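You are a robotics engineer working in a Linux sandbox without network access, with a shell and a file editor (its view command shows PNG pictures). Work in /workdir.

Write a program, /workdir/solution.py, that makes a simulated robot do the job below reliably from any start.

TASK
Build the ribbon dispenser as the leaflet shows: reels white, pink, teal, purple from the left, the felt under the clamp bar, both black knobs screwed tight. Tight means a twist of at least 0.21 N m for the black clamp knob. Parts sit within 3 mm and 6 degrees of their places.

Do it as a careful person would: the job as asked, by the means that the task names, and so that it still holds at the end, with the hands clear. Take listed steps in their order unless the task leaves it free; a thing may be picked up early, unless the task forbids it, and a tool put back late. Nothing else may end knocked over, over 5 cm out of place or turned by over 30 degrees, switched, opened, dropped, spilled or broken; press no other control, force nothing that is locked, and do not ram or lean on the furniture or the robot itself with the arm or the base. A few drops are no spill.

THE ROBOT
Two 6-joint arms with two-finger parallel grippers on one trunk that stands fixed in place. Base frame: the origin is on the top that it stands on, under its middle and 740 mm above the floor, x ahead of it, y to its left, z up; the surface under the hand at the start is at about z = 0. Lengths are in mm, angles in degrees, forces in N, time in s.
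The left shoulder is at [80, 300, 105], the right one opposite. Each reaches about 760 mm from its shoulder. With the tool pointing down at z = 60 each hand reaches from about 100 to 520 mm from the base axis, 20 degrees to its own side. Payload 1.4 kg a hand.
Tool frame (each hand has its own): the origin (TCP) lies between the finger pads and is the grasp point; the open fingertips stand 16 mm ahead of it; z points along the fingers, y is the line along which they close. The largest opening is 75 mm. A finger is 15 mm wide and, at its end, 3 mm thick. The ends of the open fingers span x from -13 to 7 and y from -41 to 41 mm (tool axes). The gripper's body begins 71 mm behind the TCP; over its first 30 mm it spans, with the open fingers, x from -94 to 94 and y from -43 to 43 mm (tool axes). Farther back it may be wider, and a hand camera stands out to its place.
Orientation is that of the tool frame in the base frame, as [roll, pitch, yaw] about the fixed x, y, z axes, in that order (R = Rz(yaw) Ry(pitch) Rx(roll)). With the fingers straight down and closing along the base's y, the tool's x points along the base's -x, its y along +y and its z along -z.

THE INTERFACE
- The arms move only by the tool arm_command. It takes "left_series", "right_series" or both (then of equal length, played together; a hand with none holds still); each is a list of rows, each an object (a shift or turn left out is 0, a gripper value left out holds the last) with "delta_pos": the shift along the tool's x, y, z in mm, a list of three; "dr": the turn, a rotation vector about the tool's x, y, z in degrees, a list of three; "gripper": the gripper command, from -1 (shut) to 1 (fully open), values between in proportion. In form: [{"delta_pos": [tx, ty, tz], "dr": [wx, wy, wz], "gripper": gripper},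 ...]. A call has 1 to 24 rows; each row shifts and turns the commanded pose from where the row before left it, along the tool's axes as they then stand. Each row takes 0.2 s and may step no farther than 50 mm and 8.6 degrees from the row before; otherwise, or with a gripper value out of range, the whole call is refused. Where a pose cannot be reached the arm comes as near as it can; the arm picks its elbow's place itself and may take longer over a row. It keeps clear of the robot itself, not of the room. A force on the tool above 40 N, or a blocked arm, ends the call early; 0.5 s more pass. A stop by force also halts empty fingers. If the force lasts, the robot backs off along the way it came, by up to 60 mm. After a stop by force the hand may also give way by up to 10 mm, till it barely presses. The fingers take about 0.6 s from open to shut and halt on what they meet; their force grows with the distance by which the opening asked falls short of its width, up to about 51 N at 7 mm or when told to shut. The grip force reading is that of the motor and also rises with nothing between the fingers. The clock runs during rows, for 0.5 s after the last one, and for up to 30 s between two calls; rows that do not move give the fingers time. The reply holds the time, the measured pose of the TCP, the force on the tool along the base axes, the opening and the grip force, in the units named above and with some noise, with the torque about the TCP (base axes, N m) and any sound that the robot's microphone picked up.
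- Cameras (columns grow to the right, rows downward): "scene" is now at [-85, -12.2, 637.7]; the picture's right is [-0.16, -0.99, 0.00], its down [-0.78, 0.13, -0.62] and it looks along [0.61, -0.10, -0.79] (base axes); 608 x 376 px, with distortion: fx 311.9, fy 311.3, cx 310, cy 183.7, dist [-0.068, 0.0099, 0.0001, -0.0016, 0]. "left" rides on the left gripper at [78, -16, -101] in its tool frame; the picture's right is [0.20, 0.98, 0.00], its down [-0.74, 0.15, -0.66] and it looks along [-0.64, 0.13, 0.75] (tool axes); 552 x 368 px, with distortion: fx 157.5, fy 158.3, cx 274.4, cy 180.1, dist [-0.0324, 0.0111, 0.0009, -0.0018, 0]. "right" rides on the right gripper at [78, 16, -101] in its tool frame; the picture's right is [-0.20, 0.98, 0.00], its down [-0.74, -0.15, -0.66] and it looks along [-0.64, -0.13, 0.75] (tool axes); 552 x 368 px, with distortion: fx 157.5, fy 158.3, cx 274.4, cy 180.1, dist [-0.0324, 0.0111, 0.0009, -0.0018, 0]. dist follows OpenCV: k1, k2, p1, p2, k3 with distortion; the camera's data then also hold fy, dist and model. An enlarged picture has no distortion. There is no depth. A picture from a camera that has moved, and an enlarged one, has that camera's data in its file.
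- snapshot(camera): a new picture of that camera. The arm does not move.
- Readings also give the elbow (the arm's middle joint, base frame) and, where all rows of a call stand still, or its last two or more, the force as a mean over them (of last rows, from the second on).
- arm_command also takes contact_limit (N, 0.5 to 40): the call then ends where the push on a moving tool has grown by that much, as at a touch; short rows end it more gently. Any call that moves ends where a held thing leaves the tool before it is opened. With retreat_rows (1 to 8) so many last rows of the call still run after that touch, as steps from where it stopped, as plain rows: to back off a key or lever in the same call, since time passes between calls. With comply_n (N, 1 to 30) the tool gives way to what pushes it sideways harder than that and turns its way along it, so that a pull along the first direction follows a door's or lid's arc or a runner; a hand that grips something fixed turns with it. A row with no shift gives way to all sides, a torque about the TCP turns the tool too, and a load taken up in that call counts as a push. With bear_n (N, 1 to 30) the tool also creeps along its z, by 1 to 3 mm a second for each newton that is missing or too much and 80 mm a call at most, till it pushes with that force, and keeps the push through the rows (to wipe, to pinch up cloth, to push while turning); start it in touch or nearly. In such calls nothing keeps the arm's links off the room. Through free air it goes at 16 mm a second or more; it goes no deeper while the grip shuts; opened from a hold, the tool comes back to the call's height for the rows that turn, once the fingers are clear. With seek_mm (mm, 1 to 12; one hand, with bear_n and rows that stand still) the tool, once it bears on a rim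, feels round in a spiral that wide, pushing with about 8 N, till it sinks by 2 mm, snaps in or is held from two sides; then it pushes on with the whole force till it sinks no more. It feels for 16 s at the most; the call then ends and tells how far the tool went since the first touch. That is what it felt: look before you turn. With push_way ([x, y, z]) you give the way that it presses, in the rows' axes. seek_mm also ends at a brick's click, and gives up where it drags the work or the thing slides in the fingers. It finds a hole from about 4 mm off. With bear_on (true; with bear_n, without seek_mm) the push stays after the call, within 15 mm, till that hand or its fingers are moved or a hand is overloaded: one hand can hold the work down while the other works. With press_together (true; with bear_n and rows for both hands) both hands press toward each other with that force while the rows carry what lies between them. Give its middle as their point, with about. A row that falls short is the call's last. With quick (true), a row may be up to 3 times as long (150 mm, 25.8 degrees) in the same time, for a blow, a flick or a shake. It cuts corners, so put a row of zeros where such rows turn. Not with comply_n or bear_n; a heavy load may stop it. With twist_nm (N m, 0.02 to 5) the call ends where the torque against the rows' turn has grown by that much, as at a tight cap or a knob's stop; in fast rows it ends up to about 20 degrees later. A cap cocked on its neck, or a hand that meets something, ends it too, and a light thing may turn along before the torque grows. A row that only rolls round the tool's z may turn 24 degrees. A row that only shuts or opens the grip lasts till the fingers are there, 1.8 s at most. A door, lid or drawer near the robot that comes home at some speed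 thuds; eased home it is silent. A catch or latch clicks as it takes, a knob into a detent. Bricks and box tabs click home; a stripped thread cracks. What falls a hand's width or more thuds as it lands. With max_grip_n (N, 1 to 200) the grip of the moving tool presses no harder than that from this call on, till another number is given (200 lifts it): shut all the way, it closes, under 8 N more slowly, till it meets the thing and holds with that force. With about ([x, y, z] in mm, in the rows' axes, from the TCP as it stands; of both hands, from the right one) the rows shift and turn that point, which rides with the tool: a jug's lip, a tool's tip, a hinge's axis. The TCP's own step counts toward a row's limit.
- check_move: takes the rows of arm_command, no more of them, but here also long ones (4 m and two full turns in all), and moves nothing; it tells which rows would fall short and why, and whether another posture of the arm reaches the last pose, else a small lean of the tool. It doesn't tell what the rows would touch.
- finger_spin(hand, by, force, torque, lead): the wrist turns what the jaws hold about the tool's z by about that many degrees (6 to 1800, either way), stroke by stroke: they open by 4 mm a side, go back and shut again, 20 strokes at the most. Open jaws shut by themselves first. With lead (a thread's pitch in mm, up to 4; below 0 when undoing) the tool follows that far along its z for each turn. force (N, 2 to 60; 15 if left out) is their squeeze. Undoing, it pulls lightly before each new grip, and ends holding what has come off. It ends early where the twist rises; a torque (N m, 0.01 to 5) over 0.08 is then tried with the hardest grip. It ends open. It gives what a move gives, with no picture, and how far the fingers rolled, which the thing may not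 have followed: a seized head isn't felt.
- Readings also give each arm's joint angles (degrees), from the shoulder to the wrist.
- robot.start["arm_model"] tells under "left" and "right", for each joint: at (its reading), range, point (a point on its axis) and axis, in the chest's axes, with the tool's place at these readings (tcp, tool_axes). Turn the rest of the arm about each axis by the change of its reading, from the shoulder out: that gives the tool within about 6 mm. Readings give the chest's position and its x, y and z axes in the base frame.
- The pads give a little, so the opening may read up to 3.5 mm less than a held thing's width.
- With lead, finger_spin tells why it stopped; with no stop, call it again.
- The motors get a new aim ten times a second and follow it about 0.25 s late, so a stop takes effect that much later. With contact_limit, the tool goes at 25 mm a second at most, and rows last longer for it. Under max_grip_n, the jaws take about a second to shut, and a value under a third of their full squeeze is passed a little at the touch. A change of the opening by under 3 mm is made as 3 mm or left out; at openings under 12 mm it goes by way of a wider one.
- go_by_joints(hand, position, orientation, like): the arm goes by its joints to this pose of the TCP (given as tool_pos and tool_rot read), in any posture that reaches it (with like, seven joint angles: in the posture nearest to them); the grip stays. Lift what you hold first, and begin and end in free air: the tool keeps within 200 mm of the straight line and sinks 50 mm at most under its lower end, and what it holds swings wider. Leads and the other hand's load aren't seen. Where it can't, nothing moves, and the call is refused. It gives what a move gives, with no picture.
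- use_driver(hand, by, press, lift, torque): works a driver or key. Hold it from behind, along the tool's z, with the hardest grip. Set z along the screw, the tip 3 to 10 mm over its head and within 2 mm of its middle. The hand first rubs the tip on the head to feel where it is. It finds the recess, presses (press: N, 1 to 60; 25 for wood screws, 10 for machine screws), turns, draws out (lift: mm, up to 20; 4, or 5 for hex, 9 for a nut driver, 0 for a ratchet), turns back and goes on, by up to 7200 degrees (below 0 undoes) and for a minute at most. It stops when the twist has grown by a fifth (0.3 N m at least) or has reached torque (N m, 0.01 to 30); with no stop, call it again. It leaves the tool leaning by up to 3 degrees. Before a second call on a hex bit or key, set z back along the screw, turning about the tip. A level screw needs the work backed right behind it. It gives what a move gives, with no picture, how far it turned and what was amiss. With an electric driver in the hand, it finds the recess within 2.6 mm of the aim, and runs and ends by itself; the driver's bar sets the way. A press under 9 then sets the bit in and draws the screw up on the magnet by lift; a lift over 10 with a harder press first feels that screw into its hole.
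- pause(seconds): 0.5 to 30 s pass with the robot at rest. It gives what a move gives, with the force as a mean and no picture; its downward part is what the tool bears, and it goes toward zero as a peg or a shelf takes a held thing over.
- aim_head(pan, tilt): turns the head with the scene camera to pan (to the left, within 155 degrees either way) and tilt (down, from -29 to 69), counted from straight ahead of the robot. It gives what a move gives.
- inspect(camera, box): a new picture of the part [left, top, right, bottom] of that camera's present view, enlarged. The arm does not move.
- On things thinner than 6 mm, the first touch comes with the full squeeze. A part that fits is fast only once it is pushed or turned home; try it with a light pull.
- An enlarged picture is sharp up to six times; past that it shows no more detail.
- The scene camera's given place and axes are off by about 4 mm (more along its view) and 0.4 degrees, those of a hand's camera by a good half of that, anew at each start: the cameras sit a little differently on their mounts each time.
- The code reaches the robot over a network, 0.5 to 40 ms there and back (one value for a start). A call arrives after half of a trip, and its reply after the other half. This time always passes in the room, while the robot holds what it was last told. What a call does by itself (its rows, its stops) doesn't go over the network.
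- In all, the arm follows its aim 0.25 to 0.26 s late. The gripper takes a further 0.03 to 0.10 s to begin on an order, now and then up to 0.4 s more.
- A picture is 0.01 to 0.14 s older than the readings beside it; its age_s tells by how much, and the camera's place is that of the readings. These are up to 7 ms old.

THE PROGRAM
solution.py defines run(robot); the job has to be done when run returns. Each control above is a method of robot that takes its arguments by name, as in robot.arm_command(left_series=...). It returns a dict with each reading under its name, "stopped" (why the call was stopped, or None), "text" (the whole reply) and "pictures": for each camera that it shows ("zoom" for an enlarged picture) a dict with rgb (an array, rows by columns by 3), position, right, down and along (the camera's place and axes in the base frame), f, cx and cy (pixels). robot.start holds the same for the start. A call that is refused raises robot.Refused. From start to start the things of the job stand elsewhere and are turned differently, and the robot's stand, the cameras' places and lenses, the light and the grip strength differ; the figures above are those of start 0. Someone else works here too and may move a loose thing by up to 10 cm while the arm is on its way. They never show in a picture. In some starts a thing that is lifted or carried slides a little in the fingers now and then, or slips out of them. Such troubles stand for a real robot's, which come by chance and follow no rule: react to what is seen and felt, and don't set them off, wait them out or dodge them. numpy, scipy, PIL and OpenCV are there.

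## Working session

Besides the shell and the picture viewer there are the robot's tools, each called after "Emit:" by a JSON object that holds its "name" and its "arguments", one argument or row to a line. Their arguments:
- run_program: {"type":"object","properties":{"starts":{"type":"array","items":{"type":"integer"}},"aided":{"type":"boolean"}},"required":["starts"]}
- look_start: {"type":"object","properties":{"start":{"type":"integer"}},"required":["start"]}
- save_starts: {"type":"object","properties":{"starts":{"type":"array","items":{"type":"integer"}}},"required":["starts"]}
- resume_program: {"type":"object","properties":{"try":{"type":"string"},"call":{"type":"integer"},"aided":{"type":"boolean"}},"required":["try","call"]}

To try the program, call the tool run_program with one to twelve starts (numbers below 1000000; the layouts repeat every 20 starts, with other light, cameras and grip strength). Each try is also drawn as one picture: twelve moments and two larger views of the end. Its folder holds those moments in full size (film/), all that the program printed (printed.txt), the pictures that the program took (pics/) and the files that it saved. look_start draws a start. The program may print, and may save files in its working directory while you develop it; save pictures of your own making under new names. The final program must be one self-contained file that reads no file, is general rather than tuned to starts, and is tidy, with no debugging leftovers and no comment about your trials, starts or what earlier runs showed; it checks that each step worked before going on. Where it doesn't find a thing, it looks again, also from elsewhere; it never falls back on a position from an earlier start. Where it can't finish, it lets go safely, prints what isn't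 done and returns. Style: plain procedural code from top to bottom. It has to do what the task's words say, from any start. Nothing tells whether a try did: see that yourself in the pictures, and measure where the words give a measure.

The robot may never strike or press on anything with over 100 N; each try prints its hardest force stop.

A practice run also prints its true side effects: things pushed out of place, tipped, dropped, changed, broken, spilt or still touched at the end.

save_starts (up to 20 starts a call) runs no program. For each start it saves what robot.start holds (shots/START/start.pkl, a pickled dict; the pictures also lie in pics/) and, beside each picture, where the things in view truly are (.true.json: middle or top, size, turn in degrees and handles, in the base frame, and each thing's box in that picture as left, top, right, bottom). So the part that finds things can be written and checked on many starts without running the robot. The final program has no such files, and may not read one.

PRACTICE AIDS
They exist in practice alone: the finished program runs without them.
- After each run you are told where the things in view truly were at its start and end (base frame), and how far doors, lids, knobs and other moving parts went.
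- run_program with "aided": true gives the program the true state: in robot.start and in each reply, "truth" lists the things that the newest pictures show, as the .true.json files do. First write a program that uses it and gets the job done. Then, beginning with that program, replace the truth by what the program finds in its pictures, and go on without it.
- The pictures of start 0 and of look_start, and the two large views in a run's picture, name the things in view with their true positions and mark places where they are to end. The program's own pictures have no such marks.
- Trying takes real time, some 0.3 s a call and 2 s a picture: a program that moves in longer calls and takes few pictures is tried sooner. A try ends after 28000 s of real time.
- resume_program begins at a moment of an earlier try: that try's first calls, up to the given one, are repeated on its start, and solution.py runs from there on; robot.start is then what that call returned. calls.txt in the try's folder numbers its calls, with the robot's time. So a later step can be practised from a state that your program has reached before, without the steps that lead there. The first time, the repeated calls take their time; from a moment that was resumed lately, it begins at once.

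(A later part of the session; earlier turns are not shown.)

```bash
cd /workdir && cat src/0_head.py src/1_dbg.py src/a_geom.py src/b_parts.py
```

```text
"""Builds the ribbon dispenser."""
import cv2
import numpy as np
from scipy.spatial import ConvexHull
from scipy.spatial.transform import Rotation

SPACING = 1.5


import os, pickle, time  # DBG
np.set_printoptions(precision=2, suppress=True, linewidth=250)  # DBG
def log(job, *a):  # DBG
    with open('log.txt', 'a') as f: print(f"{job['reply']['t']:6.1f}", *a, file=f)  # DBG
def shot(job, view, bodies, others):  # DBG
    n = job['nshot'] = job.get('nshot', 0) + 1  # DBG
    im = (255 * (view['rgb'][:, :, ::-1] / 255.) ** 0.75).astype(np.uint8)  # DBG
    for b in bodies:  # DBG
        px, nr, w, _ = visible_edges(job['frames'], view, b, others)  # DBG
        if not len(px): continue  # DBG
        m, c = match_edges(view, px, nr, 2)  # DBG
        for p, mm, cc in zip(px, m, c): cv2.circle(im, tuple(int(v) for v in np.round(p * 16)), 10, (0, 255, 0) if abs(mm) < 1.3 and cc > 0.15 else (0, 0, 255), -1, cv2.LINE_AA, 4)  # DBG
    os.makedirs('o', exist_ok=True); cv2.imwrite(f'o/{n:03d}.jpg', im)  # DBG
    pickle.dump(dict(view={k: v for k, v in view.items() if k not in ('smooth', 'distances', 'rgb')}, png=cv2.imencode('.png', view['rgb'])[1], frames=job['frames'], holder=job['holder'], arms=job['arms']), open(f'o/{n:03d}.pkl', 'wb'))  # DBG
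    log(job, '   shot', n)  # DBG
def checkpoint(job, name):  # DBG
    pickle.dump({k: v for k, v in job.items() if k not in ('robot', 'reply', 'mishaps')}, open(f'cp_{name}.pkl', 'wb')); log(job, 'CHECKPOINT', name)  # DBG
def restore(robot, path):  # DBG
    job = pickle.load(open('/workdir/runs/' + path, 'rb')); job['robot'] = robot; job['mishaps'] = (Failed, robot.Refused); job['nshot'] = 0; job.setdefault('misses', []); take_reading(job, robot.start); return job  # DBG
# ---------------------------------------------------------------- poses

def pose(position=(0, 0, 0), x=0.0, y=0.0, z=0.0):
    """A 4x4 pose: turned about the fixed x, y and z axes (degrees), then shifted."""
    T = np.eye(4)
    T[:3, :3] = Rotation.from_euler("xyz", [x, y, z], degrees=True).as_matrix()
    T[:3, 3] = position
    return T


def inv(T):
    return np.linalg.inv(T)


def carry(T, points):
    return np.asarray(points, float) @ T[:3, :3].T + T[:3, 3]


def moved(T, shift):
    """T shifted along the axes that it is given in."""
    return pose(shift) @ T


def nudged(T, step):
    """T shifted and turned in its own axes by [mm, mm, mm, degrees, degrees, degrees]."""
    D = np.eye(4)
    D[:3, :3] = cv2.Rodrigues(np.radians(np.asarray(step[3:], float)))[0]
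    D[:3, 3] = step[:3]
    return T @ D


def step_between(A, B):
    """The step that nudges A to B."""
    D = inv(A) @ B
    return np.r_[D[:3, 3], Rotation.from_matrix(D[:3, :3]).as_rotvec(degrees=True)]


def heading(T):
    return np.degrees(np.arctan2(T[1, 0], T[0, 0]))


def lean(T):
    return np.degrees(np.arccos(np.clip(T[2, 2], -1, 1)))


def unit(v):
    v = np.asarray(v, float)
    return v / (np.linalg.norm(v, axis=-1, keepdims=True) + 1e-12)


# ---------------------------------------------------------------- shapes
# A shape lists edge samples, round sides (whose outline depends on the viewer) and convex solids (which hide
# what lies behind them). An edge sample is a row: point, tangent, the normals of its two faces, weight.

def edge(a, b, face1, face2, weight=1.0, margin=0.7):
    a, b = np.asarray(a, float), np.asarray(b, float)
    length = np.linalg.norm(b - a)
    count = max(2, int(length / SPACING))
    along = np.linspace(margin, length - margin, count)[:, None]
    rest = np.r_[unit(b - a), unit(face1), unit(face2), weight]
    return np.c_[a + along * unit(b - a), np.tile(rest, (count, 1))]


def ring(centre, radius, face, hole=False, weight=1.0):
    """A circular edge of a flat face with the normal `face`."""
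    face = unit(face)
    u = unit(np.cross(face, np.roll(face, 1)))
    count = max(20, int(2 * np.pi * radius / SPACING))
    angle = np.arange(count)[:, None] * 2 * np.pi / count
    out = np.cos(angle) * u + np.sin(angle) * np.cross(face, u)
    faces = np.tile(face, (count, 1))
    return np.c_[centre + radius * out, np.cross(face, out), faces, faces if hole else out, np.full(count, weight)]


def solid(points):
    """The bounding planes and corners of the convex hull of points."""
    points = np.asarray(points, float)
    planes = ConvexHull(points).equations
    return planes[np.unique(planes.round(4), axis=0, return_index=True)[1]], points


def prism(outline, low, high, axis):
    """The two copies of a flat outline at low and high along axis."""
    outline = np.asarray(outline, float)
    return [np.insert(outline, axis, level, axis=1) for level in (low, high)]


def prism_edges(outline, low, high, axis, weights=(1.0, 1.0), ribs=()):
    """The edges of a prism: both outlines and the ribs at the listed corners. The outline runs anticlockwise."""
    outline = np.asarray(outline, float)
    run = np.roll(outline, -1, axis=0) - outline
    sides = np.insert(np.c_[run[:, 1], -run[:, 0]], axis, 0, axis=1)
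    ends = prism(outline, low, high, axis)
    rows = [edge(ends[0][i], ends[1][i], sides[i - 1], sides[i]) for i in ribs]
    for corners, sign, weight in zip(ends, (-1, 1), weights):
        for i in range(len(outline) if weight else 0):
            rows.append(edge(corners[i - 1], corners[i], sign * np.eye(3)[axis], sides[i - 1], weight))
    return rows


def rectangle(half_x, half_y, x=0.0, y=0.0):
    return np.array([(-half_x, -half_y), (half_x, -half_y), (half_x, half_y), (-half_x, half_y)]) + (x, y)


def circle(radius, x=0.0, y=0.0, count=20):
    angle = np.arange(count) * 2 * np.pi / count
    return np.c_[x + radius * np.cos(angle), y + radius * np.sin(angle)]


def shape(edges=(), solids=(), rounds=()):
    return {"edges": np.vstack([np.zeros((0, 13)), *edges]), "rounds": list(rounds),
            "solids": [solid(np.vstack(points)) for points in solids]}


def outline_samples(form, eye):
    """The edge samples of a shape that face a viewer at eye (in the shape's axes)."""
    rows = [form["edges"]]
    for start, end, radius, weight in form["rounds"]:
        axis = unit(np.subtract(end, start))
        toward = eye - start - axis * np.dot(eye - start, axis)
        distance = np.linalg.norm(toward)
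        if distance > 1.5 * radius:
            toward, cosine = toward / distance, radius / distance
            for sign in (-1, 1):
                out = cosine * toward + sign * np.sqrt(1 - cosine ** 2) * np.cross(axis, toward)
                rows.append(edge(start + radius * out, end + radius * out, toward, -toward, weight, 0.3))
    rows = np.vstack(rows)
    sight = unit(eye - rows[:, :3])
    facing = np.c_[np.sum(sight * rows[:, 6:9], axis=1), np.sum(sight * rows[:, 9:12], axis=1)]
    rows = rows.copy()
    crease = (facing.min(axis=1) > 0) & (np.sum(rows[:, 6:9] * rows[:, 9:12], axis=1) < 0.99)
    rows[crease, 12] *= 0.4
    return rows[facing.max(axis=1) > 0.03]


def hidden_by(planes, eye, points, grown):
    """Which sight lines from eye to points pass through a convex solid, grown by so many mm."""
    start = planes[:, :3] @ eye + planes[:, 3] - grown
    slope = (points - eye) @ planes[:, :3].T
    crossing = -start / np.where(np.abs(slope) < 1e-9, 1e-9, slope)
    enter = np.where(slope < 0, crossing, 0).max(axis=1)
    leave = np.where(slope >= 0, crossing, 1).min(axis=1)
    return np.maximum(enter, 0) < np.minimum(leave, 1)


# ---------------------------------------------------------------- the parts (mm)
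# Every part's x points away from the robot and its y to the left, as the part sits in the finished dispenser.

UP = np.array([0.0, 0.0, 1.0])
BASE_TOP, SLOT_X, SLOT_PITCH = 24.0, 29.8, 43.4
STUD_X, STUD_Y, STUD_TOP = -54.2, 104.0, 50.0
THICKNESS = {"felt": 5.0, "bar": 8.0}
CLAMP_TOP = BASE_TOP + THICKNESS["felt"] + THICKNESS["bar"]
TAB, UPRIGHT_TOP, AXLE_HEIGHT = 12.0, 78.0, 59.0
KNOB_HEIGHT, REEL_RADIUS = 13.0, 26.0
BOARD_TOP, BATTEN_TOP = 8.0, 16.0
BOARDS = ("base", "rack", "tray")
REEL_ORDER = ("white", "pink", "teal", "purple")
PARTS = ("felt", "bar", "knob 1", "knob 2", *(f"upright {k}" for k in range(1, 6)), *REEL_ORDER)

# The leaflet's steps: what is put in, and its seat on the base.
STEPS = [("felt", pose((STUD_X, 0, BASE_TOP))), ("bar", pose((STUD_X, 0, BASE_TOP + THICKNESS["felt"]))),
         *(("knob", pose((STUD_X, y, CLAMP_TOP))) for y in (STUD_Y, -STUD_Y)),
         *(("upright", pose((SLOT_X, k * SLOT_PITCH, BASE_TOP - TAB))) for k in range(-2, 3)),
         *((name, pose((SLOT_X, (1.5 - k) * SLOT_PITCH, BASE_TOP - TAB + AXLE_HEIGHT))) for k, name in enumerate(REEL_ORDER))]

# How far a seated part can be from its seat (mm along and degrees about x, y, z).
PLAY = {"felt": (1, 1, 0.5, 0.2, 1, 0.4), "bar": (0.5, 0.5, 0.3, 0.1, 0.3, 0.2), "knob": (0.3, 0.3, 0.3, 0.5, 0.5, 0.1),
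        "upright": (0.4, 0.3, 0.1, 1.5, 0.5, 0.4), "reel": (0.7, 1, 0.5, 2, 0.1, 2)}


def base_shape():
    outline = rectangle(77.15, 124.65)
    edges, rounds = prism_edges(outline, 0, BASE_TOP, 2, (0, 0.4)), []
    for k in range(-2, 3):
        rim = prism(rectangle(30.3, 6.3, SLOT_X, k * SLOT_PITCH), 0, BASE_TOP, 2)[1]
        edges += [edge(rim[i - 1], rim[i], UP, UP) for i in range(4)]
    for side in (-1, 1):
        tip = np.array([STUD_X, side * STUD_Y, STUD_TOP])
        edges.append(ring(tip, 2.0, UP, hole=True, weight=0.5))
        rounds.append((tip - 12 * UP, tip - 2 * UP, 3.0, 2.0))
    return shape(edges, [prism(outline, 0, BASE_TOP, 2)], rounds)


def strip_shape(thickness):
    outline = rectangle(11, 118)
    edges = prism_edges(outline, 0, thickness, 2, (0.7, 1), range(4))
    edges += [ring((0, side * STUD_Y, thickness), 3.7, UP, hole=True, weight=2) for side in (-1, 1)]
    return shape(edges, [prism(outline, 0, thickness, 2)])


def upright_shape():
    half = [(29.75, 0), (29.75, 12.45), (39.7, 12.45), (39.7, 44.7), (21.85, UPRIGHT_TOP), (9, UPRIGHT_TOP), (4.1, 70), (4.1, 55.5)]
    mirrored = [(-x, z) for x, z in half[::-1]]
    pieces = [half[:2] + mirrored[-2:], half[2:4] + [(33.9, 55.5), (-33.9, 55.5)] + mirrored[-4:-2], half[3:], mirrored[:5]]
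    return shape(prism_edges(half + mirrored, -5.84, 5.84, 1, ribs=range(16)), [prism(p, -5.84, 5.84, 1) for p in pieces])


def reel_shape():
    axis = np.array([0.0, 1.0, 0.0])
    edges, rounds = [], [(-10 * axis, 10 * axis, 23.4, 1.0)]
    solids = [prism(circle(23.4), -13.5, 13.5, 1)]
    for out in (axis, -axis):
        edges += [ring(15.1 * out, REEL_RADIUS, out), ring(13.5 * out, REEL_RADIUS, -out, weight=0.7)]
        rounds.append((15.5 * out, 20 * out, 3.4, 1.0))
        solids.append(prism(circle(REEL_RADIUS, count=32), 13.5 * out[1], 15.1 * out[1], 1))
    return shape(edges, solids, rounds)


def knob_shape():
    top = KNOB_HEIGHT * UP
    edges = [ring(top, 13.6, UP), ring(0 * UP, 13.6, -UP, weight=0.6)]
    edges += [ring(centre, 3.27, face, hole=True, weight=2) for centre, face in ((top, UP), (0 * UP, -UP))]
    return shape(edges, [prism(circle(13.6), 0, KNOB_HEIGHT, 2)], [(0 * UP, top, 13.6, 1.0)])


def rack_shape():
    """The board on which the strips lie, on battens, and the uprights stand, in a slotted block."""
    board, block = rectangle(115, 134.7), rectangle(45, 110, 55)
    edges = prism_edges(board, 0, BOARD_TOP, 2, (0, 0.5))
    edges[2][:, 12] *= 0.2
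    return shape(edges, [prism(board, 0, BOARD_TOP, 2), prism(block, 0, 16, 2)])


def tray_shape():
    board = rectangle(100, 125)
    return shape(prism_edges(board, 0, BOARD_TOP, 2, (0, 0.5)), [prism(board, 0, BOARD_TOP, 2)])


def finger_shape(side):
    """A finger, with y counted from its pad."""
    flip, near = np.array([1, side, 1.0]), (1, 0, 0)
    lines = [((5.7, 3.45, 13), (5.75, 7.7, -11)), ((5.95, 9.2, -15.5), (5.8, 24, -50.5)), ((-10.5, 0.25, 10.9), (-32, 1.05, -13.4))]
    edges = [edge(flip * start, flip * end, near, near) for start, end in lines]
    levels = [(16, -7, 0.2, 3), (-13, -37, 1.2, 7.5), (-53, -85, 2.5, 25), (-72, -92, 3, 25)]
    slices = [flip * [(x, y, z) for x in (far, 5.7) for y in (inner, outer)] for z, far, inner, outer in levels]
    return shape(edges, [slices[:2], slices[1:]])


def camera_shape(side):
    """The hand's camera on its stalk."""
    stalk = [prism(rectangle(7, 7, 90, -18 * side), -130, -120, 2)[0], prism(rectangle(7, 7, -12), -165, -145, 2)[0]]
    return shape(solids=[prism(rectangle(17, 15, 87, -18 * side), -128, -98, 2), stalk])


SHAPES = {"base": base_shape(), "felt": strip_shape(THICKNESS["felt"]), "bar": strip_shape(THICKNESS["bar"]),
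          "upright": upright_shape(), "reel": reel_shape(), "knob": knob_shape(), "rack": rack_shape(),
          "tray": tray_shape()}
MIDDLES = {kind: np.mean([points.mean(axis=0) for _, points in form["solids"]], axis=0) for kind, form in SHAPES.items()}
STUDS_AND_BACKDROP = shape(solids=[*(prism(circle(3, STUD_X, y, 4), 0, STUD_TOP, 2) for y in (-STUD_Y, STUD_Y)),
                                   prism([(155, 0), (500, 0), (500, 270), (350, 270)], -220, 220, 1),
                                   prism(rectangle(150, 600, 330), 0, 75, 2)])
SIDE, OTHER = {"left": 1, "right": -1}, {"left": "right", "right": "left"}
FINGERS = {side: finger_shape(side) for side in (-1, 1)}
PALM = shape(solids=[prism(rectangle(51, 45, -44), -101, -66, 2), prism(circle(36, -44, count=12), -250, -100, 2)])
HEEL_ROOM = shape(solids=[prism(rectangle(15, 40, -97), -101, -53, 2)])
SHOULDER_X, SHOULDER_Y = 60.0, 300.0
FEET = shape(solids=[prism(circle(60, count=8), 0, 60, 2),
                     *(prism(rectangle(37, 101, SHOULDER_X, y), 0, 5, 2) for y in (-SHOULDER_Y, SHOULDER_Y))])
SHOULDERS = shape(solids=[prism(circle(38, SHOULDER_X, y, 12), 0, 30, 2) + prism(circle(62, SHOULDER_X, y, 12), 75, 140, 2)
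                          for y in (-SHOULDER_Y, SHOULDER_Y)])
CAMERAS = {hand: camera_shape(side) for hand, side in SIDE.items()}


def resting(kind, x=0.0, y=0.0):
    """A part turned about its y and tipped about x, with its middle over the origin and its lowest point at z = 0."""
    T = pose(x=x) @ pose(y=y) @ pose(-MIDDLES[kind])
    return moved(T, (0, 0, -min(carry(T, points)[:, 2].min() for _, points in SHAPES[kind]["solids"])))
```

```bash
cd /workdir && cat src/c_fit.py src/d_arm.py
```

```text
# ---------------------------------------------------------------- pictures and fitting shapes to them
# Poses are chains of named frames and fixed transforms. A view is a picture with its camera's chain. A body is a
# shape with its chain. Fitting changes the named frames until the bodies' edges lie on the pictures' edges.

def chained(frames, chain):
    T = np.eye(4)
    for link in chain:
        T = T @ (frames[link] if isinstance(link, str) else link)
    return T


def camera_pose(picture):
    T = np.eye(4)
    axes = np.c_[picture["right"], picture["down"], picture["along"]]
    T[:3, :3] = Rotation.from_matrix(axes).as_matrix()
    T[:3, 3] = picture["position"]
    return T


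def make_view(picture, chain):
    rgb = np.ascontiguousarray(picture["rgb"][:, :, :3])
    return {"chain": chain, "rgb": rgb, "smooth": cv2.GaussianBlur(rgb.astype(np.float32), (0, 0), 0.8),
            "focal": np.array([picture["f"], picture.get("fy", picture["f"])], float),
            "centre": np.array([picture["cx"], picture["cy"]], float) - 0.5,
            "dist": np.array(picture.get("dist", np.zeros(5)), float), "size": np.array(rgb.shape[1::-1])}


def project(view, points):
    """Pixels of points given in the camera's axes."""
    xy = np.clip(points[:, :2] / np.maximum(points[:, 2:], 1.0), -3, 3)
    k1, k2, p1, p2, k3 = view["dist"]
    x, y = xy.T
    r2 = x * x + y * y
    gain = 1 + r2 * (k1 + r2 * (k2 + r2 * k3))
    bent = np.c_[x * gain + 2 * p1 * x * y + p2 * (r2 + 2 * x * x), y * gain + 2 * p2 * x * y + p1 * (r2 + 2 * y * y)]
    return bent * view["focal"] + view["centre"]


def sample(image, pixels):
    pixels = np.asarray(pixels, np.float32)
    return cv2.remap(image, pixels[..., 0], pixels[..., 1], cv2.INTER_LINEAR, borderMode=cv2.BORDER_REPLICATE)


def edge_distances(view):
    """For each of 12 edge directions, how far every pixel is from an edge of about that direction."""
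    if "distances" not in view:
        level = cv2.GaussianBlur(np.log(view["smooth"] + 20), (0, 0), 0.8)
        gx, gy = cv2.Scharr(level, cv2.CV_32F, 1, 0) / 32, cv2.Scharr(level, cv2.CV_32F, 0, 1) / 32
        best = np.argmax(gx ** 2 + gy ** 2, axis=2)[:, :, None]
        gx, gy = np.take_along_axis(gx, best, 2)[:, :, 0], np.take_along_axis(gy, best, 2)[:, :, 0]
        low = max(0.018, 3 * np.median(np.hypot(gx, gy))) * 1e4
        found = cv2.Canny((gx * 1e4).astype(np.int16), (gy * 1e4).astype(np.int16), low, 1.6 * low, L2gradient=True)
        direction = np.degrees(np.arctan2(gy, gx))
        maps = []
        for k in range(12):
            fitting = (found > 0) & (np.abs((direction - 15 * k + 90) % 180 - 90) < 17)
            distance = cv2.distanceTransform((~fitting).astype(np.uint8), cv2.DIST_L2, 3)
            maps.append(np.pad(np.minimum(distance, 99), 1, constant_values=99))
        view["distances"] = np.array(maps)
    return view["distances"]


def visible_edges(frames, view, body, scenery, free=()):
    """A body's visible edge samples in a view: pixels, normals, weights and the pixels' slopes by the free frames."""
    camera, T = chained(frames, view["chain"]), chained(frames, body["chain"])
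    rows = outline_samples(body["shape"], carry(inv(T), camera[:3, 3]))
    world = carry(T, rows[:, :3])
    local = carry(inv(camera), world)
    pixels = project(view, local)
    keep = (local[:, 2] > 20) & np.all((pixels > 2) & (pixels < view["size"] - 3), axis=1)
    for other in [body] + [b for b in scenery if b["name"] != body["name"] and b["spares"] != view["chain"][0]]:
        if not keep.any():
            break
        back = inv(chained(frames, other["chain"]))
        for planes, _ in other["shape"]["solids"]:
            grown = -0.15 if other is body else other["halo"]
            keep[keep] = ~hidden_by(planes, carry(back, camera[:3, 3]), carry(back, world[keep]), grown)
    rows, world, local, pixels = rows[keep], world[keep], local[keep], pixels[keep]
    run = project(view, local + 0.1 * rows[:, 3:6] @ (camera[:3, :3].T @ T[:3, :3]).T) - pixels
    weights = rows[:, 12] * np.minimum(1, np.linalg.norm(run, axis=1) * 10 * SPACING / 5)
    by_point = np.stack([project(view, local + 0.01 * camera[k, :3]) - pixels for k in range(3)], axis=2) * 100
    slopes = np.zeros((len(rows), 2, 6 * len(free)))
    for chain, sign in ((body["chain"], 1), (view["chain"], -1)):
        for i, link in enumerate(chain):
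            if isinstance(link, str) and link in free:
                F, k = chained(frames, chain[:i + 1]), 6 * list(free).index(link)
                swing = np.radians(np.cross(F[:3, :3].T, (world - F[:3, 3])[:, None]))
                slopes[:, :, k:k + 3] += sign * by_point @ F[:3, :3]
                slopes[:, :, k + 3:k + 6] += sign * by_point @ swing.transpose(0, 2, 1)
    return pixels, unit(run[:, ::-1] * (1, -1)), weights, slopes


def match_edges(view, pixels, normals, reach):
    """For each sample, how far along its normal the likeliest picture edge lies, and how clear that edge is."""
    steps = np.arange(-reach - 2, reach + 3)
    lines = pixels[:, None] + steps[:, None] * normals[:, None]
    along = 1.3 * (normals[:, ::-1] * (1, -1))[:, None]
    colours = (sample(view["smooth"], lines - along) + sample(view["smooth"], lines)
               + sample(view["smooth"], lines + along)) / 3
    change = (colours[:, 2:] - colours[:, :-2]) / (colours.mean(axis=(1, 2), keepdims=True) + 20)
    strength = np.linalg.norm(change, axis=2)
    before, middle, after = strength[:, :-2], strength[:, 1:-1], strength[:, 2:]
    clear = np.where((middle >= before) & (middle > after), np.clip((middle - 0.03) / 0.15, 0, 1), 0)
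    merit = clear * (1 + np.minimum(middle, 1)) * np.exp(-(steps[2:-2] / reach) ** 2)
    at = np.arange(len(pixels)), merit.argmax(axis=1)
    bend = np.minimum(before[at] - 2 * middle[at] + after[at], -1e-6)
    return steps[2:-2][at[1]] + np.clip(0.5 * (before[at] - after[at]) / bend, -0.5, 0.5), clear[at]


def search(frames, views, bodies, scenery, spreads, tries=3000):
    """Coarse fit: an annealed random search over the frames named in spreads. Returns the share of edges met."""
    random = np.random.default_rng(0)
    sigma = np.concatenate(list(spreads.values()))
    tables = []
    for view in views:
        seen = [visible_edges(frames, view, body, scenery, spreads) for body in bodies]
        pixels, normals, weights, slopes = (np.concatenate(part) for part in zip(*seen))
        if weights.sum() > 5:
            pick = np.searchsorted(np.cumsum(weights), np.linspace(0.002, 0.998, 160) * weights.sum())
            turn = np.round(np.degrees(np.arctan2(normals[pick, 1], normals[pick, 0])) / 15).astype(int) % 12
            tables.append((edge_distances(view), pixels[pick], turn, slopes[pick] * sigma, weights.sum()))
    if not tables:
        return 0.0
    _, sway, ways = np.linalg.svd(np.vstack([t[3].reshape(-1, len(sigma)) for t in tables]), full_matrices=False)
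    sway = sway / np.sqrt(160 * len(tables)) + 1e-6
    guesses = random.normal(size=(tries, len(sigma))) * 1.2
    guesses[0] = 0
    blur = max(3.0, 0.25 * np.sqrt(np.sum(sway[:3] ** 2)))
    while True:
        score = 0.0
        for distances, pixels, turn, slopes, weight in tables:
            spots = (guesses @ (slopes @ ways.T).reshape(-1, len(sigma)).T).reshape(len(guesses), -1, 2) + pixels + 1.5
            column = np.clip(spots[..., 0], 0, distances.shape[2] - 1).astype(int)
            row = np.clip(spots[..., 1], 0, distances.shape[1] - 1).astype(int)
            score = score + weight * np.mean(1 / (1 + (distances[turn, row, column] / blur) ** 2), axis=1)
        score = score / sum(t[4] for t in tables)
        order = np.argsort(0.004 * np.sum(guesses ** 2, axis=1) - score)
        if blur < 1.3:
            break
        best = guesses[order[:tries // 40]]
        jitter = np.minimum(0.6, 0.9 * blur / sway) * random.uniform(0.2, 1, size=(14 * len(best), 1))
        guesses = np.vstack([best, np.repeat(best, 14, axis=0) + jitter * random.normal(size=jitter.shape)])
        blur *= 0.82
    for name, step in zip(spreads, (guesses[order[0]] @ ways * sigma).reshape(-1, 6)):
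        frames[name] = nudged(frames[name], step)
    return score[order[0]]


def refine(frames, views, bodies, scenery, spreads, expected, reaches=(6, 4, 3, 2, 2)):
    """Fine fit by robust least squares, drawn toward the expected frames. Returns each body's share of edges met."""
    prior = 1 / np.concatenate(list(spreads.values())) ** 2
    for reach in reaches:
        slopes, misses, weights, met = [np.zeros((0, len(prior)))], [[]], [[]], {b["name"]: [0, 0] for b in bodies}
        for view in views:
            for body in bodies:
                pixels, normals, weight, slope = visible_edges(frames, view, body, scenery, spreads)
                if len(pixels):
                    miss, clear = match_edges(view, pixels, normals, reach)
                    slopes.append(np.einsum("ni,nij->nj", normals, slope))
                    misses.append(miss)
                    weights.append(weight * clear)
                    met[body["name"]][0] += np.sum(weight * (clear > 0.15) * (np.abs(miss) < 1.3))
                    met[body["name"]][1] += np.sum(weight)
        slopes, misses, weights = np.vstack(slopes), np.concatenate(misses), np.concatenate(weights)
        drift = np.concatenate([step_between(expected[name], frames[name]) for name in spreads])
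        step = np.zeros(len(prior))
        for width in (0.5 * reach, 0.35 * reach, 0.3 * reach):
            trust = 0.25 * weights / (1 + ((misses - slopes @ step) / width) ** 2)
            normal = slopes.T @ (slopes * trust[:, None]) + np.diag(prior)
            step = np.linalg.solve(normal, slopes.T @ (trust * misses) - prior * drift)
        for name, part in zip(spreads, step.reshape(-1, 6)):
            frames[name] = nudged(frames[name], part)
    doubt = dict(zip(spreads, np.sqrt(np.diag(np.linalg.inv(normal))).reshape(-1, 6)))
    return {name: good / max(total, 15) for name, (good, total) in met.items()}, doubt


def make_body(name, form, chain, halo=1.0, spares=None):
    """A body hides what lies behind it or within its halo, except from the camera that it spares."""
    return {"name": name, "shape": form, "chain": chain, "halo": halo, "spares": spares}


# ---------------------------------------------------------------- the arms
# Readings come from the motors and differ from the true pose. Each arm keeps an estimate of that difference (six
# joint offsets and a shift), which is renewed whenever its camera has placed the hand. Goals are true poses.

JOINTS = [0, 1, 3, 4, 5, 6]
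OFFSET_SPREAD = np.array([1, 1, 1, 1.5, 1.5, 1.5, 3, 3, 3]) ** 2


class Failed(Exception):
    """A step of the job did not work."""


def make_arm(start, hand):
    model, chest = start["arm_model"][hand], np.array(start["chest position"])
    rest = pose(model["tcp"] + chest)
    rest[:3, :3] = Rotation.from_matrix(np.transpose(model["tool_axes"])).as_matrix()
    return {"at": np.array(model["at"])[JOINTS], "range": np.array(model["range"])[JOINTS], "rest": rest,
            "point": np.array(model["point"])[JOINTS] + chest, "axis": unit(np.array(model["axis"])[JOINTS]),
            "offsets": np.zeros(9), "aim": pose(start[hand + "_tool_pos"], *start[hand + "_tool_rot"])}


def forward(arm, joints):
    """The tool's pose at these joint angles, its slopes by them (mm and degrees a degree), and the joints' places."""
    T, axes, points = np.eye(4), [], []
    for axis, point, angle in zip(arm["axis"], arm["point"], joints - arm["at"]):
        axes.append(T[:3, :3] @ axis)
        points.append(carry(T, point))
        turn = np.eye(4)
        turn[:3, :3] = cv2.Rodrigues(axis * np.radians(angle))[0]
        turn[:3, 3] = point - turn[:3, :3] @ point
        T = T @ turn
    T = T @ arm["rest"]
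    return T, np.vstack([np.radians(np.cross(axes, T[:3, 3] - points)).T, np.transpose(axes)]), np.array(points)


def gap(A, B):
    """The shift and turn from A to B along the base's axes."""
    return np.r_[B[:3, 3] - A[:3, 3], np.degrees(cv2.Rodrigues(B[:3, :3] @ A[:3, :3].T)[0].ravel())]


def bridged(A, shift_and_turn):
    """A shifted and turned along the base's axes."""
    return nudged(A, (np.reshape(shift_and_turn, (2, 3)) @ A[:3, :3]).ravel())


def solve_joints(arm, goal, joints=None):
    """Joint angles for a pose, and the least room (degrees) that they leave; far below 0 if it is out of reach."""
    joints = np.array(arm["at"] if joints is None else joints, float)
    weight = np.array([1, 1, 1, 4, 4, 4.0])
    for _ in range(40):
        T, slopes, _ = forward(arm, joints)
        miss, slopes = gap(T, goal) * weight, slopes * weight[:, None]
        if np.linalg.norm(miss) < 0.02:
            room = np.minimum(joints - arm["range"][:, 0], arm["range"][:, 1] - joints)
            return joints, np.min(room - (0, 0, 22, 0, 0, 0))
        step = np.linalg.solve(slopes.T @ slopes + 0.01 * np.eye(6), slopes.T @ miss)
        joints += step * min(1, 20 / np.abs(step).max())
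        joints[2] = max(joints[2], 4)
    return joints, -100.0


def offset_slopes(arm, joints):
    return np.c_[forward(arm, joints)[1], np.eye(6, 3)]


def take_reading(job, reply):
    job["reply"] = reply
    for hand, arm in job["arms"].items():
        arm["read"] = pose(reply[hand + "_tool_pos"], *reply[hand + "_tool_rot"])
        arm["joints"] = np.array(reply[hand + "_joint angles"])[JOINTS]
        arm["opening"] = reply[hand + "_gripper_width"]
        job["frames"][hand] = bridged(arm["read"], offset_slopes(arm, arm["joints"]) @ arm["offsets"])
    return reply


def learn_offsets(job, hand):
    """Renew the arm's offsets so that they explain where its camera has just placed the hand."""
    arm = job["arms"][hand]
    slopes = offset_slopes(arm, arm["joints"])
    miss = gap(arm["read"], job["frames"][hand]) - slopes @ arm["offsets"]
    spread = slopes * OFFSET_SPREAD
    arm["offsets"] += spread.T @ np.linalg.solve(spread @ slopes.T + 1e-6 * np.eye(6), miss)


def as_read(arm, goal):
    """The reading at which the tool truly is at goal."""
    joints = solve_joints(arm, goal, arm["joints"])[0] - arm["offsets"][:6]
    return bridged(goal, -offset_slopes(arm, joints) @ arm["offsets"])


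def rows_between(A, B, stride, turn=7.0):
    whole = gap(A, B)
    count = int(max(1, np.ceil(np.linalg.norm(whole[:3]) / stride), np.ceil(np.linalg.norm(whole[3:]) / turn)))
    stations = [bridged(A, whole * k / count) for k in range(count + 1)]
    steps = [step_between(a, b) for a, b in zip(stations, stations[1:])]
    return [{"delta_pos": s[:3].tolist(), "dr": s[3:].tolist()} for s in steps]


def grip_value(opening):
    return float(np.clip(opening / 37.5 - 1, -1, 1))


def lifted(arm, T, height, tilt):
    """T raised to height, with the fingers tilted away from the shoulder by so many degrees more."""
    outward = unit((T[:3, 3] - arm["point"][0]) * (1, 1, 0))
    return bridged(T, np.r_[0, 0, max(0, height - T[2, 3]), tilt * np.cross(outward, UP)])


def within_reach(arm, aim):
    """The aim, tilted as little as it takes to keep the joints off their ends."""
    for tilt in range(0, 31, 3):
        tilted = lifted(arm, aim, aim[2, 3], tilt)
        if solve_joints(arm, tilted, arm["joints"])[1] > 0.5:
            return tilted
    return aim


def send(job, hand, aims, stride=30.0, opening=None):
    """Lead the commanded pose through aims (as read). Returns why the arm stopped short, or None."""
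    arm, rows = job["arms"][hand], []
    for aim in aims:
        aim = within_reach(arm, aim)
        rows += rows_between(arm["aim"], aim, stride)
        arm["aim"] = aim
    if opening is not None:
        rows[0]["gripper"] = grip_value(opening)
    for first in range(0, len(rows), 24):
        reply = take_reading(job, job["robot"].arm_command(**{hand + "_series": rows[first:first + 24]}))
        log(job, 'send', hand, len(rows), 'at', job["frames"][hand][:3, 3], 'lag', gap(arm["read"], arm["aim"]), 'F', reply[hand + "_contact_force"], 'w', arm["opening"], reply["stopped"] or '', [l for l in reply["text"].split("\n") if not l.startswith(('left_','right_','chest','head','t:'))] or '')  # DBG
        if reply["stopped"] or "out of reach" in reply["text"]:
            arm["aim"] = arm["read"]
            return reply["stopped"] or "out of reach"
    if np.linalg.norm(gap(arm["read"], arm["aim"])[:3]) > 22:
        rows, arm["aim"] = rows_between(arm["aim"], arm["read"], 40), arm["read"]
        take_reading(job, job["robot"].arm_command(**{hand + "_series": rows}))
        return "held back"
    return None


def move(job, hand, *goals, **options):
    """Move through true poses."""
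    arm = job["arms"][hand]
    return send(job, hand, [as_read(arm, goal) for goal in goals], **options)


def set_grip(job, hand, opening, force=200):
    rows = [{"gripper": grip_value(opening)}]
    reply = take_reading(job, job["robot"].arm_command(**{hand + "_series": rows}, max_grip_n=force))
    log(job, 'grip', hand, opening, '->', reply[hand + "_gripper_width"], reply[hand + "_grasp_force"], 'F', reply[hand + "_contact_force"], reply["stopped"] or '')  # DBG
    return job["arms"][hand]["opening"]


def pointing(position, yaw=0.0, tilt=0.0):
    """A tool pose: fingers down, closing along y and the camera at -x; then tilted forward and turned by yaw."""
    return pose(position, y=-tilt, z=yaw) @ np.diag([-1.0, 1, -1, 1])
```

```bash
cd /workdir && cat src/e_look.py src/f_route.py src/h_screw.py
```

```text
# ---------------------------------------------------------------- looking at the things

def kind_of(name):
    return "reel" if name in REEL_ORDER else name.split()[0]


def body_of(job, name):
    """A part as a body. It lies by itself, sits on the base, or is in a hand, where it may have slipped."""
    holder = job["holder"].get(name)
    chain = [holder, "slip", name] if holder in SIDE else [holder, name] if holder else [name]
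    return make_body(name, SHAPES[kind_of(name)], chain, -0.3 if name in BOARDS else 0.3)


def place_of(job, name):
    return chained(job["frames"], body_of(job, name)["chain"])


def hand_over(job, name, holder):
    """From now on the part moves with holder (None: it lies by itself)."""
    T = place_of(job, name)
    job["frames"][name] = inv(job["frames"][holder]) @ T if holder else T
    job["holder"][name], job["frames"]["slip"] = holder, np.eye(4)


def tool_for(job, name, T):
    """The pose of the tool that brings the held part to T."""
    return T @ inv(job["frames"]["slip"] @ job["frames"][name])


def load_of(job, hand):
    return [name for name, holder in job["holder"].items() if holder == hand]


def fingers_of(job, hand, opening=None):
    half = (opening or job["arms"][hand]["opening"]) / 2
    return [make_body(f"{hand} finger {side}", FINGERS[side], [hand, pose((0, side * half, 0))]) for side in (-1, 1)]


def scenery(job):
    """Everything that may hide an edge from a camera."""
    bodies = [body_of(job, name) for name in job["holder"]] + [make_body("robot", form, []) for form in (FEET, SHOULDERS)]
    for hand, arm in job["arms"].items():
        points, cube = forward(arm, arm["joints"])[2], np.vstack(prism(circle(38, count=8), -34, 34, 2))
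        links = shape(solids=[(points[k] + cube, points[k + 1] + cube) for k in (0, 1, 2)])
        bodies += fingers_of(job, hand) + [make_body("palm", PALM, [hand], 2.0), make_body("arm", links, [], 1.0, hand),
                                           make_body("camera", CAMERAS[hand], [hand], 1.0, hand)]
    return bodies


def corners_of(job, *names):
    return np.vstack([carry(place_of(job, n), points) for n in names for _, points in SHAPES[kind_of(n)]["solids"]])


def look(job, camera, points=None, margin=8.0):
    """A new view: the camera's whole picture, or an enlarged one around points (with a margin in mm)."""
    whole = job["whole"][camera]
    if points is None:
        return make_view(job["robot"].snapshot(camera=camera)["pictures"][camera], whole["chain"])
    local = carry(inv(chained(job["frames"], whole["chain"])), points)
    local[:, 2] = np.maximum(local[:, 2], 20)
    pixels, room = project(whole, local), margin * whole["focal"] / local[:, 2:]
    low, high = np.clip([(pixels - room).min(axis=0), (pixels + room).max(axis=0)], 0, whole["size"])
    half = np.maximum((high - low) / 2, whole["size"] / 11)
    middle = np.clip((low + high) / 2, half, whole["size"] - half)
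    box = [int(v) for v in np.r_[middle - half, middle + half]]
    return make_view(job["robot"].inspect(camera=camera, box=box)["pictures"]["zoom"], whole["chain"])


def fit(job, views, names, spreads, coarse=()):
    """Fit the frames in spreads to the named parts' edges. Each (frame, parts) in coarse is searched for first."""
    frames = job["frames"]
    seats = {name: STEPS[step][1] for name, step in job["done"].items() if name in names and name not in spreads}
    spreads = {name: np.array(spread, float) for name, spread in {**spreads, **{n: PLAY[kind_of(n)] for n in seats}}.items()}
    expected, others = {**frames, **seats}, scenery(job)
    for frame, parts in coarse:
        search(frames, views, [body_of(job, n) for n in parts], others, {frame: spreads[frame]})
    met, doubt = refine(frames, views, [body_of(job, n) for n in names], others, spreads, expected)
    log(job, 'fit', {k: round(float(v), 2) for k, v in met.items()}, *[f"{k}: {step_between(expected[k], frames[k])} +-{doubt[k]}" for k in spreads if k not in seats])  # DBG
    for view in views: shot(job, view, [body_of(job, n) for n in names], others)  # DBG
    for hand in job["arms"]:
        if hand in spreads:
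            learn_offsets(job, hand)
    return met


def calibrate_mount(job, hand):
    """Place the hand's camera on the hand by looking at the open fingers. Returns whether they were seen well."""
    frames, mount = job["frames"], hand + " mount"
    view = look(job, hand, carry(frames[hand], [(6, y, z) for y in (-58, 58) for z in (16, -45)]), 3)
    spreads, expected = {mount: np.array([2.5, 2.5, 4.5, 0.2, 0.2, 0.2])}, dict(frames)
    search(frames, [view], fingers_of(job, hand), [], spreads)
    met = refine(frames, [view], fingers_of(job, hand), [], spreads, expected)[0]
    log(job, 'mount', hand, met, step_between(expected[mount], frames[mount]))  # DBG
    shot(job, view, fingers_of(job, hand), [])  # DBG
    if min(met.values()) < 0.75:
        frames[mount] = expected[mount]
    return min(met.values()) >= 0.75


def begin(robot):
    start = robot.start
    job = {"robot": robot, "frames": {"scene": camera_pose(start["pictures"]["scene"])}, "holder": {}, "done": {}, "misses": [],
           "arms": {hand: make_arm(start, hand) for hand in SIDE}, "mishaps": (Failed, robot.Refused, ValueError),
           "whole": {"scene": make_view(start["pictures"]["scene"], ["scene"])}}
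    take_reading(job, start)
    for hand in SIDE:
        job["frames"][hand + " mount"] = inv(job["frames"][hand]) @ camera_pose(start["pictures"][hand])
        job["whole"][hand] = make_view(start["pictures"][hand], [hand, hand + " mount"])
    return job


# ---------------------------------------------------------------- keeping clear

DIRECTIONS = np.vstack([np.eye(3), *(carry(pose(y=-rise), (1, 0, 0)) @ pose(z=turn)[:3, :3]
                                     for rise in (0, 25, 45, 65) for turn in range(0, 360, 45))])


def solids_of(frames, bodies):
    """The bodies' convex solids in the robot's frame: planes, corners, and extents along x, y, z and other directions."""
    found = []
    for body in bodies:
        T = chained(frames, body["chain"])
        for planes, points in body["shape"]["solids"]:
            points = carry(T, points)
            extents = points @ DIRECTIONS.T
            found.append((planes @ inv(T), points, extents.min(axis=0), extents.max(axis=0)))
    return found


SHOULDER_SOLIDS = solids_of({}, [make_body("robot", SHOULDERS, [])])


def obstacles(job, hand, without=()):
    names = [name for name, holder in job["holder"].items() if holder != hand and name not in without]
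    bodies = [body_of(job, name) for name in names]
    if "base" in names:
        bodies += [make_body("backdrop", STUDS_AND_BACKDROP, ["base"]), make_body("feet", FEET, [])]
    return solids_of(job["frames"], bodies)


def separation(solids, others, least=30.0):
    """The least distance between two sets of solids, counted up to least. It is negative where they overlap."""
    for planes, points, low, high in solids:
        for other_planes, other_points, other_low, other_high in others:
            apart = max(np.max(low - other_high), np.max(other_low - high))
            if apart < least:
                apart = max(apart, np.max((other_points @ planes[:, :3].T).min(axis=0) + planes[:, 3]),
                            np.max((points @ other_planes[:, :3].T).min(axis=0) + other_planes[:, 3]))
                least = min(least, apart)
    return least


def bodies_of_hand(job, hand, opening=None):
    return fingers_of(job, hand, opening) + [make_body("", form, [hand]) for form in (PALM, HEEL_ROOM, CAMERAS[hand])]


def clearance(job, hand, poses, others, opening=None, floor=True):
    """The least distance of the hand and its load at these poses from the other solids, and from the table."""
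    bodies = bodies_of_hand(job, hand, opening) + [body_of(job, name) for name in load_of(job, hand)]
    solids = [found for T in poses for found in solids_of({**job["frames"], hand: T}, bodies)]
    return separation(solids, others, min([30.0] + [low[2] for _, _, low, _ in solids if floor]))


def least_room(arm, poses):
    """The least room that the joints have left at these poses."""
    joints, rooms = None, []
    for T in poses:
        joints, room = solve_joints(arm, T, joints)
        rooms.append(room)
        if room < -50:
            break
    return min(rooms)


def stations(A, B, stride=25.0):
    whole = gap(A, B)
    count = int(max(np.linalg.norm(whole[:3]) / stride, np.linalg.norm(whole[3:]) / 12)) + 1
    return [bridged(A, whole * k / count) for k in range(count + 1)]


def pushed_out(T):
    """T moved straight away from the nearer shoulder, if it is close to that."""
    outward = (T[:3, 3] - (SHOULDER_X, np.copysign(SHOULDER_Y, T[1, 3]), 0)) * (1, 1, 0)
    return moved(T, unit(outward) * max(0, 175 - np.linalg.norm(outward)))


def clear_of_robot(job, hand, T):
    """Whether the hand can come down to T. Close to a shoulder, the robot is asked."""
    if np.allclose(pushed_out(T), T):
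        return True
    arm, above = job["arms"][hand], moved(T, (0, 0, 45))
    way = [arm["aim"], pointing((260, SHOULDER_Y * SIDE[hand], 130), 0, 12), pushed_out(above), above, T]
    rows = [row for A, B in zip(way, way[1:]) for row in rows_between(A, B, 1000, 360)]
    answer = job["robot"].check_move(**{hand + "_series": rows})["text"]
    log(job, 'check', step_between(pointing((0, 0, 0)), T)[3:], answer[:150])  # DBG
    return "every row is in reach" in answer


def halfway(arm, A, B):
    """The pose midway between A and B, turned as it is when the joints have gone half their way."""
    M = forward(arm, (solve_joints(arm, A)[0] + solve_joints(arm, B)[0]) / 2)[0]
    M[:3, 3] = (A[:3, 3] + B[:3, 3]) / 2
    return M


def plan_way(job, hand, goal, opening):
    """The corners of the lowest way across to above goal that is clear of everything."""
    arm, start, others = job["arms"][hand], job["frames"][hand], obstacles(job, hand)
    opening, best, wanted = max(opening or 0, arm["opening"]), None, 24 if load_of(job, hand) else 16
    for height in min(start[2, 3], goal[2, 3]) + np.arange(0, 150, 15):
        for tilt in (0, 12, 25):
            A, B = lifted(arm, start, height, tilt), lifted(arm, goal, height, tilt)
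            corners = [A, pushed_out(A), halfway(arm, pushed_out(A), pushed_out(B)), pushed_out(B), B]
            legs = [stations(a, b) for a, b in zip(corners, corners[1:])]
            room = least_room(arm, sum(legs, []))
            clear = min(clearance(job, hand, sum(legs, []), others, opening),
                        clearance(job, hand, legs[1] + legs[2], SHOULDER_SOLIDS, opening) + wanted)
            merit = min(clear, wanted) + 0.5 * min(room, 3) - 0.01 * height - 0.01 * tilt
            if best is None or merit > best[0]:
                best = merit, corners, clear, room
            if room >= 3:
                break
        if best[2] >= wanted and best[3] >= 3:
            break
    log(job, 'travel', hand, 'z', round(best[1][0][2, 3]), round(best[1][-1][2, 3]), 'clear', round(best[2], 1), 'room', round(best[3], 1))  # DBG
    return best[1]


def travel(job, hand, goal, opening=None):
    """Go up, across and down to goal."""
    arm = job["arms"][hand]
    for _ in range(3):
        start, way = job["frames"][hand], plan_way(job, hand, goal, opening)
        stop = move(job, hand, lifted(arm, start, min(start[2, 3] + 25, way[0][2, 3]), 0), *way, goal, opening=opening)
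        if stop is None:
            return
        if stop != "out of reach":
            break
    raise Failed(f"the {hand} arm was stopped on its way")


def reach(job, hand, goal, tolerance=1.0, stride=8.0, tries=3):
    """Go straight to a goal nearby, and make up for what the arm trails."""
    arm = job["arms"][hand]
    for _ in range(tries):
        if send(job, hand, [bridged(arm["aim"], gap(job["frames"][hand], goal))], stride):
            raise Failed(f"the {hand} hand met something")
        if np.linalg.norm(gap(job["frames"][hand], goal)[:3]) < tolerance:
            break


def park(job, hand):
    spot = pointing((135, 490 * SIDE[hand], 150), 35 * SIDE[hand], 8)
    if np.linalg.norm(gap(job["frames"][hand], spot)) > 40:
        travel(job, hand, spot)


# ---------------------------------------------------------------- screwing the knobs down

TIGHT_READING = 0.55    # N m as read: about 0.1 of it is the wrist's friction, the rest is twice the least twist asked


def plan_strokes(job, name):
    """The hand that can turn the knob farthest in one stroke, the yaw at which a stroke begins, and its angle."""
    centre, best = place_of(job, name)[:3, 3], (0,)
    for hand, arm in job["arms"].items():
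        things, free = obstacles(job, hand, [n for n in job["holder"] if n in (name, "felt", "bar")]), 0
        for yaw in range(-210, 211, 15):
            poses = [pointing(centre + (0, 0, z), yaw) for z in (21, 60)]
            outward = centre - arm["point"][0]
            fine = (abs(yaw - np.degrees(np.arctan2(outward[1], outward[0]))) < 130 and least_room(arm, poses) > 5
                    and clearance(job, hand, poses[:1], things, 40, False) > 8)
            free = free + 1 if fine else 0
            angle = min(180, (free - 1) // 2 * 30)
            merit = angle - 0.05 * np.linalg.norm(outward) + 0.01 * free
            if angle >= 60 and merit > best[0]:
                best = merit, hand, yaw - ((free - 1) * 15 - angle) / 2, angle
    log(job, 'STROKES', name, best)  # DBG
    if not best[0]:
        raise Failed(f"no hand can turn {name}")
    return best[1:]


def roll(job, hand, angle, pace, **options):
    """Turn the tool about its z. Returns the twist that it then exerts, and whether the torque stopped it."""
    arm, count = job["arms"][hand], int(np.ceil(abs(angle) / pace))
    reply = take_reading(job, job["robot"].arm_command(**{hand + "_series": [{"dr": [0, 0, angle / count]}] * count}, **options))
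    arm["aim"] = arm["read"] if reply["stopped"] or "out of reach" in reply["text"] else arm["aim"] @ pose(z=angle)
    log(job, 'roll', round(angle), reply[hand + "_moment"], reply[hand + "_contact_force"], arm["opening"], (reply["stopped"] or '')[:60])  # DBG
    return reply[hand + "_moment"][2], bool(reply["stopped"])


def screw_down(job, name, seat):
    """Turn the knob down stroke by stroke, till it is on the bar and bears the twist."""
    frames = job["frames"]
    hand, first, angle = plan_strokes(job, name)

    def above_knob(height):
        return pointing(carry(frames["base"] @ seat, (0, 0, frames[name][2, 3] - seat[2, 3] + height)), first)

    def turned():
        return (first - heading(frames[hand] @ pointing((0, 0, 0))) + 60) % 360 - 60

    clear_way(job, hand)
    travel(job, hand, above_knob(50), 42)
    place_hand(job, hand)
    reach(job, hand, above_knob(35), tries=1)
    turns_on_bar = 0
    for _ in range(int(3600 / angle)):
        aside, high, tilt = see_seated(job, hand, name, seat @ pose(z=heading(frames[name]) - heading(seat)))
        if aside > 2.5 or high > 9:
            if frames[name][2, 3] - seat[2, 3] > 4.5:
                hand_over(job, name, None)
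            raise Failed(f"{name} is not on its stud")
        if turns_on_bar >= 4:
            hand_over(job, name, None)
            frames[name] = frames[name] @ KNOB_FLIP
            raise Failed(f"{name} spins freely on the bar and has to be turned over")
        turns_on_bar += (high < 1.5) * angle / 360
        reach(job, hand, above_knob(20.5), 1.3)
        if set_grip(job, hand, 0, 200 if high < 2.2 else 30) < 20:
            raise Failed(f"the fingers missed {name}")
        if high > 4:
            send(job, hand, [moved(job["arms"][hand]["aim"], (0, 0, -3))])
        twist, held = roll(job, hand, angle, 12, twist_nm=0.2)
        firm = 0
        while held and firm < 2 and turned() < angle + 6:
            twist = roll(job, hand, 3, 3)[0]
            firm = firm + 1 if twist > TIGHT_READING else 0
            held = twist > 0.1 or high < 1.2
        set_grip(job, hand, 42)
        if firm == 2:
            reach(job, hand, moved(frames[hand], (0, 0, 30)), tries=1)
            if see_seated(job, hand, name, seat @ pose(z=heading(frames[name]) - heading(seat)))[1] > 2:
                raise Failed(f"{name} is jammed above the bar")
            log(job, 'TIGHT', name, twist)  # DBG
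            return
        roll(job, hand, -turned(), 16)
    raise Failed(f"{name} does not get tight")
```

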